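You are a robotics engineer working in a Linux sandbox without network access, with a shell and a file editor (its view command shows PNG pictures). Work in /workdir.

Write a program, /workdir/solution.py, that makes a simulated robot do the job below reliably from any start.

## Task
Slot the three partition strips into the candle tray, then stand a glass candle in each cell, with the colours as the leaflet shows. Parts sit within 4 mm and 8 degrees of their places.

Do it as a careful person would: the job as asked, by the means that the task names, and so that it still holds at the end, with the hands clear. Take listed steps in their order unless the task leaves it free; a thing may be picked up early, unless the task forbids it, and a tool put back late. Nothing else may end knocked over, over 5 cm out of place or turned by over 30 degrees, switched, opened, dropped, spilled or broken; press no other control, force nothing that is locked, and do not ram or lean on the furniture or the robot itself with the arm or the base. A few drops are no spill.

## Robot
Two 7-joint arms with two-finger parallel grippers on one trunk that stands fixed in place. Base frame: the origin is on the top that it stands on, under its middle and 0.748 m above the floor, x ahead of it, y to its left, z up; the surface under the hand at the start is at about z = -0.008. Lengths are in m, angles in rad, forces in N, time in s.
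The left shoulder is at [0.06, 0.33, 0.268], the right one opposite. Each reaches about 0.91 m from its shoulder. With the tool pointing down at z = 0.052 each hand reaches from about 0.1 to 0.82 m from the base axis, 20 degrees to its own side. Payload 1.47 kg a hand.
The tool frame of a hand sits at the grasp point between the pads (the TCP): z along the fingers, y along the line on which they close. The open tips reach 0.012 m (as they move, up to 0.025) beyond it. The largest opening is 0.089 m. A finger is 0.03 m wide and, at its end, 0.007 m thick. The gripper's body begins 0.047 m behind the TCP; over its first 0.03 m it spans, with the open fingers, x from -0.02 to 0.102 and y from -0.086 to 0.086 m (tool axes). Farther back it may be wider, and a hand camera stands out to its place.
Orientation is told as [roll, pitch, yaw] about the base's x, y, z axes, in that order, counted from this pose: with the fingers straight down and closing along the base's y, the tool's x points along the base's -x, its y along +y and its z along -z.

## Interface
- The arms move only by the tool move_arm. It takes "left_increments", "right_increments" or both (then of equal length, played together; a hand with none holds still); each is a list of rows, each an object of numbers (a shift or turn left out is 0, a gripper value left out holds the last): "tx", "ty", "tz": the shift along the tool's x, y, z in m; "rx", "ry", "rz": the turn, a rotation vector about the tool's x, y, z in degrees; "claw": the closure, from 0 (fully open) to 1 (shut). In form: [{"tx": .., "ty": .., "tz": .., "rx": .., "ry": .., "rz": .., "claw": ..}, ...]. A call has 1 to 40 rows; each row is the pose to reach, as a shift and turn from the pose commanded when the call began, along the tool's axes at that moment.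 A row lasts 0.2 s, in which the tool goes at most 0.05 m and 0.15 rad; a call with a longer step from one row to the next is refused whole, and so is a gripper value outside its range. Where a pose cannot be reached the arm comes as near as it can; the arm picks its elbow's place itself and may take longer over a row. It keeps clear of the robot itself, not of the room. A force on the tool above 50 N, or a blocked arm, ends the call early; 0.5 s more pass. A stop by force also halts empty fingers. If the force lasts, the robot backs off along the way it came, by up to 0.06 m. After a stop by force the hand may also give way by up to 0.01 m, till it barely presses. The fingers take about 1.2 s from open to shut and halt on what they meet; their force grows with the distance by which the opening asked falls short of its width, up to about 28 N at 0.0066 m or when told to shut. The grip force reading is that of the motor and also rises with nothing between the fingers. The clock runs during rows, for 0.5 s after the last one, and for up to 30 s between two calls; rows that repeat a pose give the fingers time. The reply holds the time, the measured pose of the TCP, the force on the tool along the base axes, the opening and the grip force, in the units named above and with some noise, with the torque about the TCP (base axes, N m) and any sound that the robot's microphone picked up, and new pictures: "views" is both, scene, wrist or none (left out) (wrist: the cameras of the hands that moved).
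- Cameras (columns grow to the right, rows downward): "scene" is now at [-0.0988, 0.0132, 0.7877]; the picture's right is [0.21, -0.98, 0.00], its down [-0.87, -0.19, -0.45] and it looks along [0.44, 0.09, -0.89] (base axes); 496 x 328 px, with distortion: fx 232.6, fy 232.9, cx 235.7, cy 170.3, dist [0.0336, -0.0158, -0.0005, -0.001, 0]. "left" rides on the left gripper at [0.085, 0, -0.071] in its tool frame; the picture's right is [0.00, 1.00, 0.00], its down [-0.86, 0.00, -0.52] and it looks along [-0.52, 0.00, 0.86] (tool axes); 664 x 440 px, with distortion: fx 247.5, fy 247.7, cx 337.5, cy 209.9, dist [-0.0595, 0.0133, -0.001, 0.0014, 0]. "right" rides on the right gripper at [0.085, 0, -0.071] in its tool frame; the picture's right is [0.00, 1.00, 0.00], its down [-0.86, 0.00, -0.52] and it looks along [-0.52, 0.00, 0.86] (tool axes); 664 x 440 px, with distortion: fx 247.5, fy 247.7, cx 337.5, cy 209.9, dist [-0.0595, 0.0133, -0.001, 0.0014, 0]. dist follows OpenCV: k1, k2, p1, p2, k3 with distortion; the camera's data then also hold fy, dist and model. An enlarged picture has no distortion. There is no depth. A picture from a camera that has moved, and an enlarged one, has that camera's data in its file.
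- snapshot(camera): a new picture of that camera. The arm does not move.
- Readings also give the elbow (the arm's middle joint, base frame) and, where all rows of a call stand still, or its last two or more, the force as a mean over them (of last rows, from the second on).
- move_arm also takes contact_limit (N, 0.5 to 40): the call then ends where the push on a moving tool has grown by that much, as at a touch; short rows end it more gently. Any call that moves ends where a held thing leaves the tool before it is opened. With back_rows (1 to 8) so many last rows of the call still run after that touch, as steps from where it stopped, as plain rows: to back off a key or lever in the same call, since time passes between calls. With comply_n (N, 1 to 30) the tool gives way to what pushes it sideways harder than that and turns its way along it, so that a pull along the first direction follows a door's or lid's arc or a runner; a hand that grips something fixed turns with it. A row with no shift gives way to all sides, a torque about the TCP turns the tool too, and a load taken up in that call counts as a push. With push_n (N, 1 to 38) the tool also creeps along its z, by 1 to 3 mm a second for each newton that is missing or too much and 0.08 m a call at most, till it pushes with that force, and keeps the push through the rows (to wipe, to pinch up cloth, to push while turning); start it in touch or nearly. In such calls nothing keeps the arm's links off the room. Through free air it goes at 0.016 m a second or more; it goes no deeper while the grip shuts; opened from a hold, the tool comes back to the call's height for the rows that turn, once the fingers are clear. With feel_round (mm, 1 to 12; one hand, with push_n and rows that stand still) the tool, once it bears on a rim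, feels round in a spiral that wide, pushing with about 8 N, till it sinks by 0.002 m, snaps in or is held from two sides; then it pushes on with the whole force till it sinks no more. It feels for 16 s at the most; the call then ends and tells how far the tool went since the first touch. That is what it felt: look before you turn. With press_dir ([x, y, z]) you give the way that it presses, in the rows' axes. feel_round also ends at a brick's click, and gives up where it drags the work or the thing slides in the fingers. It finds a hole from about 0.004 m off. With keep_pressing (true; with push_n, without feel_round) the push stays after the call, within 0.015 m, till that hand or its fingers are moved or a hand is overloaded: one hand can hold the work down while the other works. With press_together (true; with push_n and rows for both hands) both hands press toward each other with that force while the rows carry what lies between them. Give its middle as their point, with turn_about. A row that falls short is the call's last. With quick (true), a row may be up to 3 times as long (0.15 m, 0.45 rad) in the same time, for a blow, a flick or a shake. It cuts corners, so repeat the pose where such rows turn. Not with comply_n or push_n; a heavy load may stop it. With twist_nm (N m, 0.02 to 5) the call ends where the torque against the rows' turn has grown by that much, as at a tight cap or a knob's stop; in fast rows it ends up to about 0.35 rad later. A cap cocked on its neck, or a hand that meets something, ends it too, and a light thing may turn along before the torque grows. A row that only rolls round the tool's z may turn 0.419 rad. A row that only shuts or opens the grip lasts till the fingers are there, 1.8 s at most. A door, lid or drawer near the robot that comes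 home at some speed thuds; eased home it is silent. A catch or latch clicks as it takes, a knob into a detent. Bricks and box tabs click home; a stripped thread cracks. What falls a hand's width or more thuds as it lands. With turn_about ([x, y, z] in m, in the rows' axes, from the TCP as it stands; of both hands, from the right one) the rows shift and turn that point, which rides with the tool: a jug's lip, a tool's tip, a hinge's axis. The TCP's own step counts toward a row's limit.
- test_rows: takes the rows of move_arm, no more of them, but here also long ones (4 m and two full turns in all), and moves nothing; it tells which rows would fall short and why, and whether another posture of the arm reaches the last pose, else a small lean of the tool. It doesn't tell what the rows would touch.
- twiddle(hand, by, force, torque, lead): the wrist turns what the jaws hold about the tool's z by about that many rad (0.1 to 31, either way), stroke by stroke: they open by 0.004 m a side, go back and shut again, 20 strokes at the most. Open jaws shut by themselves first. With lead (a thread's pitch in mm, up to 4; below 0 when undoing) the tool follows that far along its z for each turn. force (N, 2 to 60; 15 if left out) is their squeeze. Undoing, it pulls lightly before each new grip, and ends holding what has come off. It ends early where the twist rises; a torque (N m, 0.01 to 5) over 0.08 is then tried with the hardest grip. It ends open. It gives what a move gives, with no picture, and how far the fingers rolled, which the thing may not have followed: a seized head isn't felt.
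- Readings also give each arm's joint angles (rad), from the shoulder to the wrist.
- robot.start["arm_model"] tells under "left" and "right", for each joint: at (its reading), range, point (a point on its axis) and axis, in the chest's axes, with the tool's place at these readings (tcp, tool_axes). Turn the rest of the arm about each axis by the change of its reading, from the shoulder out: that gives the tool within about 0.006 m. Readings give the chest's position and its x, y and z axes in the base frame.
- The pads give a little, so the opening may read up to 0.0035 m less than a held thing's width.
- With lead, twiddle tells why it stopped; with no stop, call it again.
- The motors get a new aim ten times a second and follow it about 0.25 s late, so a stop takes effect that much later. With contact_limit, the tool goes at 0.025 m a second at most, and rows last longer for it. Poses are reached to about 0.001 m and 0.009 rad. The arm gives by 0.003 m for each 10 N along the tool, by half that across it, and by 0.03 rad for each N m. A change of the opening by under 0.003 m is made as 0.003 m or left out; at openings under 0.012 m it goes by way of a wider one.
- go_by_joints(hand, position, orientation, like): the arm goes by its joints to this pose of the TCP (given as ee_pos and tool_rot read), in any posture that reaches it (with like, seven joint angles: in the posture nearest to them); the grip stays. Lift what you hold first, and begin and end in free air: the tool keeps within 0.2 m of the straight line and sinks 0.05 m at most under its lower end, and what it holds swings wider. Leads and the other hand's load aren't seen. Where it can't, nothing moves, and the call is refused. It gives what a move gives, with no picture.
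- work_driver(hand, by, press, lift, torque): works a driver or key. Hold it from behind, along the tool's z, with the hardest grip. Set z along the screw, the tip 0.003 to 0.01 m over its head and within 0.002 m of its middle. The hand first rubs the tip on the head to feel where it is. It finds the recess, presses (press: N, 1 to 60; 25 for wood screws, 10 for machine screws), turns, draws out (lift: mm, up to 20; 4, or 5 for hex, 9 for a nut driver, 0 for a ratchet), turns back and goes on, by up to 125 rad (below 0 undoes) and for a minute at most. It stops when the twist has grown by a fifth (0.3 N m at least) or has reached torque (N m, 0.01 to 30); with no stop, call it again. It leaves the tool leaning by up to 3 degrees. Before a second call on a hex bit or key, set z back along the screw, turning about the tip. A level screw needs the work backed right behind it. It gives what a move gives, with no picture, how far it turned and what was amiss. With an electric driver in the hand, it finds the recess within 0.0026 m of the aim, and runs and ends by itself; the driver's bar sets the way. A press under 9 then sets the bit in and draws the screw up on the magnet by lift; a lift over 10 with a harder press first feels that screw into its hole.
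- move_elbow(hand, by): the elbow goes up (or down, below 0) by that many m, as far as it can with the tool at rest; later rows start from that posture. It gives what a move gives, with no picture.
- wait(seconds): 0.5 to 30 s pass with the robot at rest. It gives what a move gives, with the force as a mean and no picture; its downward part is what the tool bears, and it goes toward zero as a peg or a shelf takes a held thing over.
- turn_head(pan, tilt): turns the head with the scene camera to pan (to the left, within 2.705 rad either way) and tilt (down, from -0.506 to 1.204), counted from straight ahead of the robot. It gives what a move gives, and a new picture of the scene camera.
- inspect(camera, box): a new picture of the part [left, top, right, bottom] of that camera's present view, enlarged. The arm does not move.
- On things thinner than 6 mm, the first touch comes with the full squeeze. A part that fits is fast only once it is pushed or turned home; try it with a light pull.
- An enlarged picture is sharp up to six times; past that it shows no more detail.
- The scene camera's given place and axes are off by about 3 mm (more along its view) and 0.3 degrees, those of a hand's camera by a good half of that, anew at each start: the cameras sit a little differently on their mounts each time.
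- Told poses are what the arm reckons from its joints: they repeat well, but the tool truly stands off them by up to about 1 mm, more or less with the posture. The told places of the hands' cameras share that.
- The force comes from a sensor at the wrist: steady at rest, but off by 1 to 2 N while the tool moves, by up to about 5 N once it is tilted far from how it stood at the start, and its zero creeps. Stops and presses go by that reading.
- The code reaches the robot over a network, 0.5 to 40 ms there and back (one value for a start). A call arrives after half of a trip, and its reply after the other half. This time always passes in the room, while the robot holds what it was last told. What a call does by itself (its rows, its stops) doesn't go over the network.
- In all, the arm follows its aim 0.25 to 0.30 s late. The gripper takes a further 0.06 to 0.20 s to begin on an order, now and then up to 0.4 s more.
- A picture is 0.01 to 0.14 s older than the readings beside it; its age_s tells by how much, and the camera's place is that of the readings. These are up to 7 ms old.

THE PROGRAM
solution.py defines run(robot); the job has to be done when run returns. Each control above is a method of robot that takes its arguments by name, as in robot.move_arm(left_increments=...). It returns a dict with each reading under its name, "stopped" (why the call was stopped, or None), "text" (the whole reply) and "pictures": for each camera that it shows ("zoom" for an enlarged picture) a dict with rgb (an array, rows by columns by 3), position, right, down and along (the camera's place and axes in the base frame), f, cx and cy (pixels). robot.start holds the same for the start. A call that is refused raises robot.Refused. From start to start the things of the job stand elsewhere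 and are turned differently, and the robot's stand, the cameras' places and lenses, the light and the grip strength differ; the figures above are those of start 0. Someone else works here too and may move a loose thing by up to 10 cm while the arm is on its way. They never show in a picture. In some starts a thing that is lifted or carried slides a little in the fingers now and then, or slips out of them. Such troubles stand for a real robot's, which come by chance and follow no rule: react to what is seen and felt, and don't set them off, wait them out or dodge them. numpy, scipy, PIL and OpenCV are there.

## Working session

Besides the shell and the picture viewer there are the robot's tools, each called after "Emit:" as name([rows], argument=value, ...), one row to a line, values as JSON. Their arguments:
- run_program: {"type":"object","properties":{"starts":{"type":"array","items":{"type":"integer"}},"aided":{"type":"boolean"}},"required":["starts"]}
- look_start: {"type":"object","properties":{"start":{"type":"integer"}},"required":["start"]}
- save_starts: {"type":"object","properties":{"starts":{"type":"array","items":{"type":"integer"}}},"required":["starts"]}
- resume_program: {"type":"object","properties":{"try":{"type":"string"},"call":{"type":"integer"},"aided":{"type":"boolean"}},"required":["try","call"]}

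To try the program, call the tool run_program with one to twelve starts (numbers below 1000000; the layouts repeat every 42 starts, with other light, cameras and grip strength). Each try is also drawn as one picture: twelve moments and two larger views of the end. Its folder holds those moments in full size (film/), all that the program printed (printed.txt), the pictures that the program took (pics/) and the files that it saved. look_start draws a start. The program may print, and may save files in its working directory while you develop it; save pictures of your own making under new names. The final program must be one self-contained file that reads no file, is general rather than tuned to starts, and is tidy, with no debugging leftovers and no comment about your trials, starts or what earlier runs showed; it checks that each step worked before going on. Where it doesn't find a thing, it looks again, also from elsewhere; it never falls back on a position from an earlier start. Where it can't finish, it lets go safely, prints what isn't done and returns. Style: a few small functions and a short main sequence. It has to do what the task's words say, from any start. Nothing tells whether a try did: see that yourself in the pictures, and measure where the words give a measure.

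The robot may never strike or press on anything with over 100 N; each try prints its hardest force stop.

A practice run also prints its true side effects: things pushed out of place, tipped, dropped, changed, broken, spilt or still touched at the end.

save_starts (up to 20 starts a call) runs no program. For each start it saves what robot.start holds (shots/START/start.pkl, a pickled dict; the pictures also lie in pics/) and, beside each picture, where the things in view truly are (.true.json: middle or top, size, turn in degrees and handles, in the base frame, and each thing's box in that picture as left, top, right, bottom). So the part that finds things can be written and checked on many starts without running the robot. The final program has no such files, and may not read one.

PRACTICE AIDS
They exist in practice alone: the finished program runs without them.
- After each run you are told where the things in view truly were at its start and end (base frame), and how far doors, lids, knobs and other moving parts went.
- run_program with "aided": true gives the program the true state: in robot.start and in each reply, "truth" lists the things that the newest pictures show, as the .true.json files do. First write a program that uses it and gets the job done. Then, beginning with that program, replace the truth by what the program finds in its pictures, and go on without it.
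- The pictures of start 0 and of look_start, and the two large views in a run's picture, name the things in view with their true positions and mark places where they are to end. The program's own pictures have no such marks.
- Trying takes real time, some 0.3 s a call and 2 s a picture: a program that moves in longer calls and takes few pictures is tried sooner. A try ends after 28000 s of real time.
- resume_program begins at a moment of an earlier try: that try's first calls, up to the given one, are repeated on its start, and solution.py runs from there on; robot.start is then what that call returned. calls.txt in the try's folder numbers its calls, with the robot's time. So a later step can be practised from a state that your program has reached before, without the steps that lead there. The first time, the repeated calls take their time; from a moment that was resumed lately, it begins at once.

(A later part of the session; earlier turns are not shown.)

Emit:
run_program(starts=[49,91,133,54,55,59,61,62,63,64,66,67], aided=true)

```text
start 49: the program ran to its end; ended at 562 s after 363 calls; force stops 0; side effects: none; picture: runs/024_start49/film.png
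truly, at the start (base frame, m): candle tray middle [0.216, -0.343, 0.014], turned 83.0 degrees; long partition strip middle [0.108, -0.545, 0.024], turned 85.0 degrees; short partition strip middle [0.183, -0.551, 0.024], turned 85.0 degrees; short partition strip middle [0.146, -0.548, 0.024], turned 85.0 degrees; glass candle middle [0.105, 0.029, 0.028], turned 167.0 degrees; glass candle middle [0.263, -0.113, 0.028], turned 59.0 degrees; glass candle middle [0.068, -0.219, 0.028], turned -33.0 degrees; glass candle middle [0.346, 0.024, 0.028], turned 104.0 degrees; glass candle middle [0.28, -0.205, 0.028], turned 178.0 degrees; glass candle middle [0.366, -0.13, 0.028], turned -60.0 degrees
truly, at the end (base frame, m): candle tray middle [0.217, -0.344, 0.014], turned 83.0 degrees; long partition strip middle [0.217, -0.343, 0.022], turned -97.0 degrees; short partition strip middle [0.213, -0.369, 0.022], turned 173.0 degrees; short partition strip middle [0.22, -0.318, 0.022], turned 173.0 degrees; glass candle middle [0.249, -0.296, 0.032], turned 10.0 degrees; glass candle middle [0.191, -0.341, 0.032], turned 126.0 degrees; glass candle middle [0.235, -0.399, 0.032], turned -10.0 degrees; glass candle middle [0.198, -0.289, 0.032], turned -174.0 degrees; glass candle middle [0.242, -0.348, 0.032], turned 105.0 degrees; glass candle middle [0.185, -0.392, 0.032], turned -52.0 degrees
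The tray is packed.
colours yrbybr table -0.0037 scale 0.9376 real 546 cpu 30

start 91: the program ran to its end; ended at 572 s after 379 calls; force stops 0; side effects: none; picture: runs/024_start91/film.png
truly, at the start (base frame, m): candle tray middle [0.216, -0.343, 0.014], turned 83.0 degrees; long partition strip middle [0.108, -0.545, 0.024], turned 85.0 degrees; short partition strip middle [0.183, -0.551, 0.024], turned 85.0 degrees; short partition strip middle [0.146, -0.548, 0.024], turned 85.0 degrees; glass candle middle [0.105, 0.029, 0.028], turned 167.0 degrees; glass candle middle [0.263, -0.113, 0.028], turned 59.0 degrees; glass candle middle [0.068, -0.219, 0.028], turned -33.0 degrees; glass candle middle [0.346, 0.024, 0.028], turned 104.0 degrees; glass candle middle [0.28, -0.205, 0.028], turned 178.0 degrees; glass candle middle [0.366, -0.13, 0.028], turned -60.0 degrees
truly, at the end (base frame, m): candle tray middle [0.216, -0.343, 0.014], turned 83.0 degrees; long partition strip middle [0.216, -0.343, 0.022], turned -97.0 degrees; short partition strip middle [0.213, -0.368, 0.022], turned 173.0 degrees; short partition strip middle [0.219, -0.317, 0.022], turned 172.0 degrees; glass candle middle [0.248, -0.294, 0.032], turned -155.0 degrees; glass candle middle [0.19, -0.34, 0.032], turned 127.0 degrees; glass candle middle [0.234, -0.398, 0.032], turned -131.0 degrees; glass candle middle [0.196, -0.287, 0.032], turned -174.0 degrees; glass candle middle [0.242, -0.346, 0.032], turned -114.0 degrees; glass candle middle [0.184, -0.391, 0.032], turned -52.0 degrees
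The tray is packed.
colours yrbybr table -0.0037 scale 0.9373 real 549 cpu 29

start 133: the program ran to its end; ended at 546 s after 351 calls; force stops 0; side effects: none; picture: runs/024_start133/film.png
truly, at the start (base frame, m): candle tray middle [0.216, -0.343, 0.014], turned 83.0 degrees; long partition strip middle [0.108, -0.545, 0.024], turned 85.0 degrees; short partition strip middle [0.183, -0.551, 0.024], turned 85.0 degrees; short partition strip middle [0.146, -0.548, 0.024], turned 85.0 degrees; glass candle middle [0.105, 0.029, 0.028], turned 167.0 degrees; glass candle middle [0.263, -0.113, 0.028], turned 59.0 degrees; glass candle middle [0.068, -0.219, 0.028], turned -33.0 degrees; glass candle middle [0.346, 0.024, 0.028], turned 104.0 degrees; glass candle middle [0.28, -0.205, 0.028], turned 178.0 degrees; glass candle middle [0.366, -0.13, 0.028], turned -60.0 degrees
truly, at the end (base frame, m): candle tray middle [0.215, -0.344, 0.014], turned 83.0 degrees; long partition strip middle [0.215, -0.345, 0.022], turned -97.0 degrees; short partition strip middle [0.212, -0.37, 0.022], turned 173.0 degrees; short partition strip middle [0.219, -0.319, 0.022], turned 173.0 degrees; glass candle middle [0.248, -0.296, 0.032], turned -155.0 degrees; glass candle middle [0.189, -0.341, 0.032], turned 126.0 degrees; glass candle middle [0.234, -0.398, 0.032], turned -11.0 degrees; glass candle middle [0.196, -0.289, 0.032], turned -173.0 degrees; glass candle middle [0.241, -0.347, 0.032], turned 141.0 degrees; glass candle middle [0.182, -0.392, 0.032], turned -52.0 degrees
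The tray is packed.
colours yrbybr table -0.0032 scale 0.9375 real 531 cpu 29

start 54: the program ran to its end; ended at 481 s after 298 calls; force stops 0; side effects: none; picture: runs/024_start54/film.png
truly, at the start (base frame, m): candle tray middle [0.271, 0.035, 0.015], turned -166.0 degrees; long partition strip middle [0.209, 0.212, 0.026], turned -85.0 degrees; short partition strip middle [0.126, 0.205, 0.026], turned -85.0 degrees; short partition strip middle [0.167, 0.208, 0.026], turned -85.0 degrees; glass candle middle [0.265, -0.128, 0.031], turned 47.0 degrees; glass candle middle [0.183, -0.123, 0.031], turned 164.0 degrees; glass candle middle [0.333, -0.257, 0.031], turned -174.0 degrees; glass candle middle [0.052, -0.141, 0.031], turned 146.0 degrees; glass candle middle [0.153, -0.239, 0.031], turned -127.0 degrees; glass candle middle [0.256, -0.308, 0.031], turned -160.0 degrees; leaflet middle [0.526, -0.09, 0.126], turned -85.0 degrees
truly, at the end (base frame, m): candle tray middle [0.273, 0.036, 0.015], turned -166.0 degrees; long partition strip middle [0.274, 0.036, 0.023], turned -166.0 degrees; short partition strip middle [0.301, 0.043, 0.023], turned 104.0 degrees; short partition strip middle [0.246, 0.03, 0.023], turned 104.0 degrees; glass candle middle [0.211, 0.05, 0.035], turned 90.0 degrees; glass candle middle [0.267, 0.064, 0.035], turned -168.0 degrees; glass candle middle [0.225, -0.004, 0.035], turned -131.0 degrees; glass candle middle [0.322, 0.077, 0.035], turned -155.0 degrees; glass candle middle [0.281, 0.008, 0.035], turned 128.0 degrees; glass candle middle [0.336, 0.022, 0.035], turned -102.0 degrees; partition strip carton middle [0.667, -0.488, 0.062], turned -81.0 degrees
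The tray is packed.
colours yrbybr table -0.0043 scale 1.0250 real 473 cpu 22

start 55: the program ran to its end; ended at 473 s after 307 calls; force stops 0; side effects: none; picture: runs/024_start55/film.png
truly, at the start (base frame, m): candle tray middle [0.179, 0.157, 0.018], turned 150.0 degrees; long partition strip middle [0.288, 0.349, 0.028], turned -94.0 degrees; short partition strip middle [0.21, 0.354, 0.028], turned -94.0 degrees; short partition strip middle [0.249, 0.352, 0.028], turned -94.0 degrees; glass candle middle [0.338, 0.108, 0.032], turned -124.0 degrees; glass candle middle [0.213, -0.032, 0.032], turned -171.0 degrees; glass candle middle [0.239, -0.251, 0.032], turned -85.0 degrees; glass candle middle [0.121, -0.023, 0.032], turned 116.0 degrees; glass candle middle [0.134, -0.149, 0.032], turned 175.0 degrees; glass candle middle [0.357, -0.067, 0.032], turned -177.0 degrees; leaflet middle [0.56, 0.022, 0.136], turned -87.0 degrees
truly, at the end (base frame, m): candle tray middle [0.181, 0.159, 0.018], turned 150.0 degrees; long partition strip middle [0.181, 0.158, 0.026], turned -30.0 degrees; short partition strip middle [0.158, 0.172, 0.026], turned 60.0 degrees; short partition strip middle [0.204, 0.145, 0.026], turned -120.0 degrees; glass candle middle [0.214, 0.108, 0.036], turned -79.0 degrees; glass candle middle [0.168, 0.135, 0.036], turned 175.0 degrees; glass candle middle [0.24, 0.155, 0.036], turned 20.0 degrees; glass candle middle [0.122, 0.162, 0.036], turned -94.0 degrees; glass candle middle [0.194, 0.182, 0.036], turned 131.0 degrees; glass candle middle [0.148, 0.208, 0.036], turned 78.0 degrees; partition strip carton middle [0.642, -0.41, 0.065], turned -90.0 degrees
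The tray is packed.
colours yrbybr table -0.0001 scale 0.9648 real 482 cpu 24

start 59: the program ran to its end; ended at 401 s after 262 calls; force stops 0; side effects: none; picture: runs/024_start59/film.png
truly, at the start (base frame, m): candle tray middle [0.307, 0.031, 0.016], turned 166.0 degrees; long partition strip middle [0.271, 0.305, 0.026], turned -87.0 degrees; short partition strip middle [0.185, 0.3, 0.026], turned -87.0 degrees; short partition strip middle [0.228, 0.303, 0.026], turned -87.0 degrees; glass candle middle [-0.001, -0.134, 0.032], turned 63.0 degrees; glass candle middle [0.081, 0.114, 0.032], turned 124.0 degrees; glass candle middle [0.188, -0.229, 0.032], turned -110.0 degrees; glass candle middle [0.337, -0.193, 0.032], turned 157.0 degrees; glass candle middle [0.091, -0.131, 0.032], turned 2.0 degrees; glass candle middle [0.167, -0.137, 0.032], turned 112.0 degrees; leaflet middle [0.556, 0.105, 0.134], turned -82.0 degrees; partition strip carton middle [0.706, -0.408, 0.062], turned -83.0 degrees
truly, at the end (base frame, m): candle tray middle [0.307, 0.032, 0.015], turned 166.0 degrees; long partition strip middle [0.307, 0.033, 0.024], turned 166.0 degrees; short partition strip middle [0.278, 0.04, 0.024], turned -104.0 degrees; short partition strip middle [0.336, 0.025, 0.024], turned -104.0 degrees; glass candle middle [0.256, 0.076, 0.036], turned 154.0 degrees; glass candle middle [0.299, 0.004, 0.036], turned 46.0 degrees; glass candle middle [0.371, 0.046, 0.036], turned -64.0 degrees; glass candle middle [0.242, 0.017, 0.036], turned 158.0 degrees; glass candle middle [0.314, 0.061, 0.036], turned -25.0 degrees; glass candle middle [0.358, -0.01, 0.036], turned 128.0 degrees; partition strip carton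 middle [0.706, -0.408, 0.062], turned -83.0 degrees
The tray is packed.
colours yrbybr table -0.0037 scale 1.0701 real 406 cpu 22

start 61: the program ran to its end; ended at 455 s after 284 calls; force stops 0; side effects: none; picture: runs/024_start61/film.png
truly, at the start (base frame, m): candle tray middle [0.208, 0.11, 0.012], turned -15.0 degrees; long partition strip middle [0.339, 0.358, 0.023], turned -95.0 degrees; short partition strip middle [0.256, 0.366, 0.023], turned -95.0 degrees; short partition strip middle [0.298, 0.362, 0.023], turned -95.0 degrees; glass candle middle [0.225, -0.152, 0.028], turned 115.0 degrees; glass candle middle [0.385, 0.156, 0.028], turned 115.0 degrees; glass candle middle [0.201, -0.032, 0.028], turned -38.0 degrees; glass candle middle [0.073, -0.145, 0.028], turned -83.0 degrees; glass candle middle [0.341, -0.142, 0.028], turned 149.0 degrees; glass candle middle [0.309, -0.042, 0.028], turned 19.0 degrees; leaflet middle [0.621, 0.073, 0.122], turned -81.0 degrees
truly, at the end (base frame, m): candle tray middle [0.21, 0.109, 0.012], turned -15.0 degrees; long partition strip middle [0.211, 0.109, 0.02], turned 165.0 degrees; short partition strip middle [0.183, 0.117, 0.02], turned -105.0 degrees; short partition strip middle [0.238, 0.102, 0.02], turned 75.0 degrees; glass candle middle [0.162, 0.153, 0.032], turned 115.0 degrees; glass candle middle [0.218, 0.138, 0.032], turned 130.0 degrees; glass candle middle [0.148, 0.096, 0.032], turned -98.0 degrees; glass candle middle [0.274, 0.122, 0.032], turned 82.0 degrees; glass candle middle [0.203, 0.082, 0.032], turned 164.0 degrees; glass candle middle [0.259, 0.066, 0.032], turned 33.0 degrees; partition strip carton middle [0.672, -0.409, 0.061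], turned -91.0 degrees
The tray is packed.
colours yrbybr table -0.0079 scale 1.0384 real 443 cpu 22

start 62: the program ran to its end; ended at 453 s after 294 calls; force stops 0; side effects: none; picture: runs/024_start62/film.png
truly, at the start (base frame, m): candle tray middle [0.263, -0.029, 0.013], turned -115.0 degrees; long partition strip middle [0.309, 0.232, 0.023], turned -89.0 degrees; short partition strip middle [0.229, 0.231, 0.023], turned -89.0 degrees; short partition strip middle [0.269, 0.232, 0.023], turned -89.0 degrees; glass candle middle [0.109, -0.189, 0.028], turned -134.0 degrees; glass candle middle [0.233, -0.199, 0.028], turned 150.0 degrees; glass candle middle [0.119, 0.016, 0.028], turned -83.0 degrees; glass candle middle [0.414, 0.094, 0.028], turned -79.0 degrees; glass candle middle [0.253, -0.362, 0.028], turned -5.0 degrees; glass candle middle [0.301, -0.278, 0.028], turned -99.0 degrees; leaflet middle [0.599, 0.05, 0.131], turned -86.0 degrees; partition strip carton middle [0.722, -0.496, 0.064], turned -85.0 degrees
truly, at the end (base frame, m): candle tray middle [0.262, -0.03, 0.013], turned -116.0 degrees; long partition strip middle [0.262, -0.03, 0.021], turned -116.0 degrees; short partition strip middle [0.25, -0.055, 0.021], turned 154.0 degrees; short partition strip middle [0.274, -0.005, 0.021], turned -26.0 degrees; glass candle middle [0.213, -0.068, 0.032], turned 110.0 degrees; glass candle middle [0.237, -0.019, 0.032], turned -161.0 degrees; glass candle middle [0.263, -0.092, 0.032], turned -139.0 degrees; glass candle middle [0.262, 0.032, 0.032], turned -135.0 degrees; glass candle middle [0.288, -0.042, 0.032], turned 149.0 degrees; glass candle middle [0.312, 0.008, 0.032], turned 160.0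 degrees; partition strip carton middle [0.722, -0.496, 0.064], turned -85.0 degrees
The tray is packed.
colours yrbybr table -0.0061 scale 1.0048 real 456 cpu 25

start 63: the program ran to its end; ended at 431 s after 279 calls; force stops 0; side effects: none; picture: runs/024_start63/film.png
truly, at the start (base frame, m): candle tray middle [0.234, -0.03, 0.012], turned -12.0 degrees; long partition strip middle [0.294, 0.172, 0.022], turned -84.0 degrees; short partition strip middle [0.21, 0.162, 0.022], turned -84.0 degrees; short partition strip middle [0.252, 0.167, 0.022], turned -84.0 degrees; glass candle middle [0.45, -0.206, 0.028], turned -41.0 degrees; glass candle middle [0.541, -0.308, 0.028], turned -85.0 degrees; glass candle middle [0.21, -0.196, 0.028], turned -35.0 degrees; glass candle middle [0.313, -0.174, 0.028], turned -59.0 degrees; glass candle middle [0.413, -0.119, 0.028], turned -26.0 degrees; glass candle middle [0.431, 0.031, 0.028], turned -116.0 degrees; leaflet middle [0.611, 0.033, 0.13], turned -87.0 degrees
truly, at the end (base frame, m): candle tray middle [0.234, -0.03, 0.012], turned -12.0 degrees; long partition strip middle [0.234, -0.03, 0.02], turned -12.0 degrees; short partition strip middle [0.262, -0.036, 0.02], turned -102.0 degrees; short partition strip middle [0.206, -0.024, 0.02], turned -102.0 degrees; glass candle middle [0.285, -0.071, 0.032], turned -68.0 degrees; glass candle middle [0.24, -0.002, 0.032], turned -127.0 degrees; glass candle middle [0.171, -0.047, 0.032], turned 7.0 degrees; glass candle middle [0.297, -0.014, 0.032], turned -135.0 degrees; glass candle middle [0.228, -0.059, 0.032], turned -23.0 degrees; glass candle middle [0.183, 0.009, 0.032], turned -130.0 degrees; partition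 strip carton middle [0.772, -0.514, 0.06], turned -80.0 degrees
The tray is packed.
colours yrbybr table -0.0079 scale 1.0451 real 428 cpu 22

start 64: the program ran to its end; ended at 848 s after 572 calls; force stops 0; side effects: none; picture: runs/024_start64/film.png
truly, at the start (base frame, m): candle tray middle [0.234, 0.104, 0.011], turned -56.0 degrees; long partition strip middle [0.306, 0.343, 0.021], turned -90.0 degrees; short partition strip middle [0.221, 0.342, 0.021], turned -90.0 degrees; short partition strip middle [0.264, 0.342, 0.021], turned -90.0 degrees; glass candle middle [0.266, -0.28, 0.027], turned -149.0 degrees; glass candle middle [0.4, 0.037, 0.027], turned 77.0 degrees; glass candle middle [0.414, 0.152, 0.027], turned -157.0 degrees; glass candle middle [0.213, -0.182, 0.027], turned 88.0 degrees; glass candle middle [0.08, -0.208, 0.027], turned 30.0 degrees; glass candle middle [0.156, -0.07, 0.027], turned 116.0 degrees; leaflet middle [0.589, 0.059, 0.129], turned -93.0 degrees
truly, at the end (base frame, m): candle tray middle [0.234, 0.106, 0.011], turned -57.0 degrees; long partition strip middle [0.234, 0.107, 0.019], turned 123.0 degrees; short partition strip middle [0.25, 0.082, 0.019], turned -147.0 degrees; short partition strip middle [0.219, 0.131, 0.019], turned -147.0 degrees; glass candle middle [0.226, 0.172, 0.031], turned 2.0 degrees; glass candle middle [0.21, 0.09, 0.031], turned 106.0 degrees; glass candle middle [0.177, 0.139, 0.031], turned -108.0 degrees; glass candle middle [0.291, 0.073, 0.031], turned 166.0 degrees; glass candle middle [0.259, 0.124, 0.031], turned 97.0 degrees; glass candle middle [0.243, 0.04, 0.031], turned 135.0 degrees; partition strip carton middle [0.708, -0.39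, 0.061], turned -86.0 degrees
The tray is packed.
colours yrbybr table -0.0104 scale 1.0578 real 750 cpu 40

start 66: the program ran to its end; ended at 496 s after 325 calls; force stops 0; side effects: none; picture: runs/024_start66/film.png
truly, at the start (base frame, m): candle tray middle [0.263, 0.046, 0.015], turned -81.0 degrees; long partition strip middle [0.272, 0.264, 0.025], turned -91.0 degrees; short partition strip middle [0.191, 0.266, 0.025], turned -91.0 degrees; short partition strip middle [0.231, 0.265, 0.025], turned -91.0 degrees; glass candle middle [0.195, -0.307, 0.031], turned 70.0 degrees; glass candle middle [0.349, -0.31, 0.031], turned 141.0 degrees; glass candle middle [0.284, -0.125, 0.031], turned -123.0 degrees; glass candle middle [0.252, -0.209, 0.031], turned 75.0 degrees; glass candle middle [0.081, -0.093, 0.031], turned -42.0 degrees; glass candle middle [0.404, -0.206, 0.031], turned 93.0 degrees; leaflet middle [0.546, 0.05, 0.123], turned -77.0 degrees; partition strip carton middle [0.657, -0.478, 0.062], turned -87.0 degrees
truly, at the end (base frame, m): candle tray middle [0.263, 0.051, 0.015], turned -81.0 degrees; long partition strip middle [0.264, 0.051, 0.023], turned -81.0 degrees; short partition strip middle [0.259, 0.078, 0.023], turned -171.0 degrees; short partition strip middle [0.268, 0.023, 0.023], turned -171.0 degrees; glass candle middle [0.283, 0.111, 0.034], turned 138.0 degrees; glass candle middle [0.292, 0.056, 0.034], turned 164.0 degrees; glass candle middle [0.227, 0.103, 0.034], turned -85.0 degrees; glass candle middle [0.3, 0.0, 0.034], turned 113.0 degrees; glass candle middle [0.236, 0.047, 0.034], turned -18.0 degrees; glass candle middle [0.244, -0.009, 0.034], turned -169.0 degrees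; partition strip carton middle [0.657, -0.478, 0.062], turned -87.0 degrees
The tray is packed.
colours yrbybr table -0.0037 scale 1.0071 real 494 cpu 22

start 67: the program ran to its end; ended at 503 s after 324 calls; force stops 0; side effects: none; picture: runs/024_start67/film.png
truly, at the start (base frame, m): candle tray middle [0.159, 0.083, 0.017], turned -72.0 degrees; long partition strip middle [0.279, 0.314, 0.027], turned -88.0 degrees; short partition strip middle [0.2, 0.312, 0.027], turned -88.0 degrees; short partition strip middle [0.24, 0.313, 0.027], turned -88.0 degrees; glass candle middle [0.312, -0.302, 0.032], turned 4.0 degrees; glass candle middle [0.031, -0.226, 0.032], turned 131.0 degrees; glass candle middle [0.338, 0.195, 0.032], turned 39.0 degrees; glass candle middle [0.373, 0.032, 0.032], turned -124.0 degrees; glass candle middle [0.264, -0.197, 0.032], turned -173.0 degrees; glass candle middle [0.189, -0.079, 0.032], turned 63.0 degrees; leaflet middle [0.544, -0.015, 0.125], turned -83.0 degrees
truly, at the end (base frame, m): candle tray middle [0.16, 0.082, 0.017], turned -72.0 degrees; long partition strip middle [0.16, 0.082, 0.025], turned -72.0 degrees; short partition strip middle [0.152, 0.108, 0.025], turned -162.0 degrees; short partition strip middle [0.169, 0.056, 0.025], turned -162.0 degrees; glass candle middle [0.169, 0.143, 0.036], turned 67.0 degrees; glass candle middle [0.185, 0.091, 0.036], turned 14.0 degrees; glass candle middle [0.202, 0.038, 0.036], turned 12.0 degrees; glass candle middle [0.117, 0.125, 0.036], turned -106.0 degrees; glass candle middle [0.134, 0.073, 0.036], turned 174.0 degrees; glass candle middle [0.151, 0.021, 0.036], turned 96.0 degrees; partition strip carton middle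 [0.699, -0.41, 0.063], turned -84.0 degrees
The tray is packed.
colours yrbybr table -0.0021 scale 0.9874 real 486 cpu 25
```

```bash
cd /workdir; cat mk.sh; ls; wc -l src/*.py; python dev/rep.py $(cd runs; ls -d 024_*) 2>&1 | head -120
```

```text
#!/bin/bash
cd /workdir; cat src/*.py > solution.py; for f in "$@"; do cat dev/$f.py >> solution.py; done; python -c "import ast;ast.parse(open('solution.py').read())"; wc -l solution.py
dev
mk.sh
pics
runs
shots
solution.py
src
start0
view
  183 src/1_kin.py
   95 src/2_things.py
  348 src/3_vision.py
  109 src/4_scene.py
  160 src/5_plan.py
   68 src/6_motion.py
  126 src/7_worker.py
  250 src/8_job.py
 1339 total
== 024_start133 calls 351 dscale -0.17% dtable 0.8
   45 learn_job/size_up/hover_over REFUSED it found no way there
   47 learn_job/size_up/hover_over REFUSED it found no way there
   103 held long tilt 0.7 [ 1.4  0.2 -6.4] 1
   293 pick/approach/visit REFUSED it found no way there
   295 pick/approach/visit REFUSED it found no way there
== 024_start49 calls 363 dscale -0.15% dtable 0.3
   269 >> yellow candle at (0, -0.5) the yellow candle isn't seen where it was
   304 pick/approach/visit REFUSED it found no way there
   306 pick/approach/visit REFUSED it found no way there
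   caught c102
== 024_start54 calls 298 dscale 0.00% dtable 0.0
== 024_start55 calls 307 dscale -0.15% dtable 0.8
   65 held long tilt 0.25 [-0.6 -0.5 -6.9] 0
   122 >> short strip at (0.5, 0) the right hand doesn't get to the short strip
   122 >> short strip at (0.5, 0) the right hand doesn't get to the short strip
== 024_start59 calls 262 dscale -0.28% dtable 1.2
   208 held yellow tilt 0.0 [ 0.5 -0.2 -6. ] 0
== 024_start61 calls 284 dscale -0.31% dtable 0.0
== 024_start62 calls 294 dscale -0.13% dtable 0.1
   270 >> red candle at (1, -0.5) the red candle isn't seen where it was
== 024_start63 calls 279 dscale -0.08% dtable 0.1
   149 >> red candle at (-1, 0.5) the red candle isn't seen where it was
== 024_start64 calls 572 dscale 0.13% dtable -1.1
   187 held short tilt 0.25 [ 0.3  0.1 -2.2] 0
   211 >> yellow candle at (0, 0.5) the yellow candle isn't seen where it was
   293 pick/approach/visit REFUSED it found no way there
   295 pick/approach/visit REFUSED it found no way there
   301 pick/approach/visit REFUSED it found no way there
   303 pick/approach/visit REFUSED it found no way there
   315 6 pick/shift/line STOP SLIP [0.0833, -0.2046, 0.1656]
   330 >> yellow candle at (0, -0.5) the fallen candle isn't seen where it was
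   466 >> yellow candle at (0, -0.5) a candle had to be moved first
   caught c189
== 024_start66 calls 325 dscale 0.10% dtable 0.3
   caught c76 c108 c112 c116 c120 c122 c126 c130 c157 c161 c163
== 024_start67 calls 324 dscale -0.19% dtable -0.1
   270 >> blue candle at (-1, -0.5) the blue candle isn't seen where it was
== 024_start91 calls 379 dscale -0.18% dtable 0.4
   44 learn_job/size_up/hover_over REFUSED it found no way there
   46 learn_job/size_up/hover_over REFUSED it found no way there
   103 held long tilt 0.7 [-1.8 -0.5 -0.1] 0
   288 pick/approach/visit REFUSED it found no way there
   290 pick/approach/visit REFUSED it found no way there
   296 pick/approach/visit REFUSED it found no way there
   298 pick/approach/visit REFUSED it found no way there
   303 pick/approach/visit SHORT l turned by [-0.367, -0.367, 0.122] rad about the base axes)
   311 pick/approach/visit REFUSED it found no way there
   313 pick/approach/visit REFUSED it found no way there
   313 >> blue candle at (-1, -0.5) the left hand doesn't get to the blue candle
   caught c107
```

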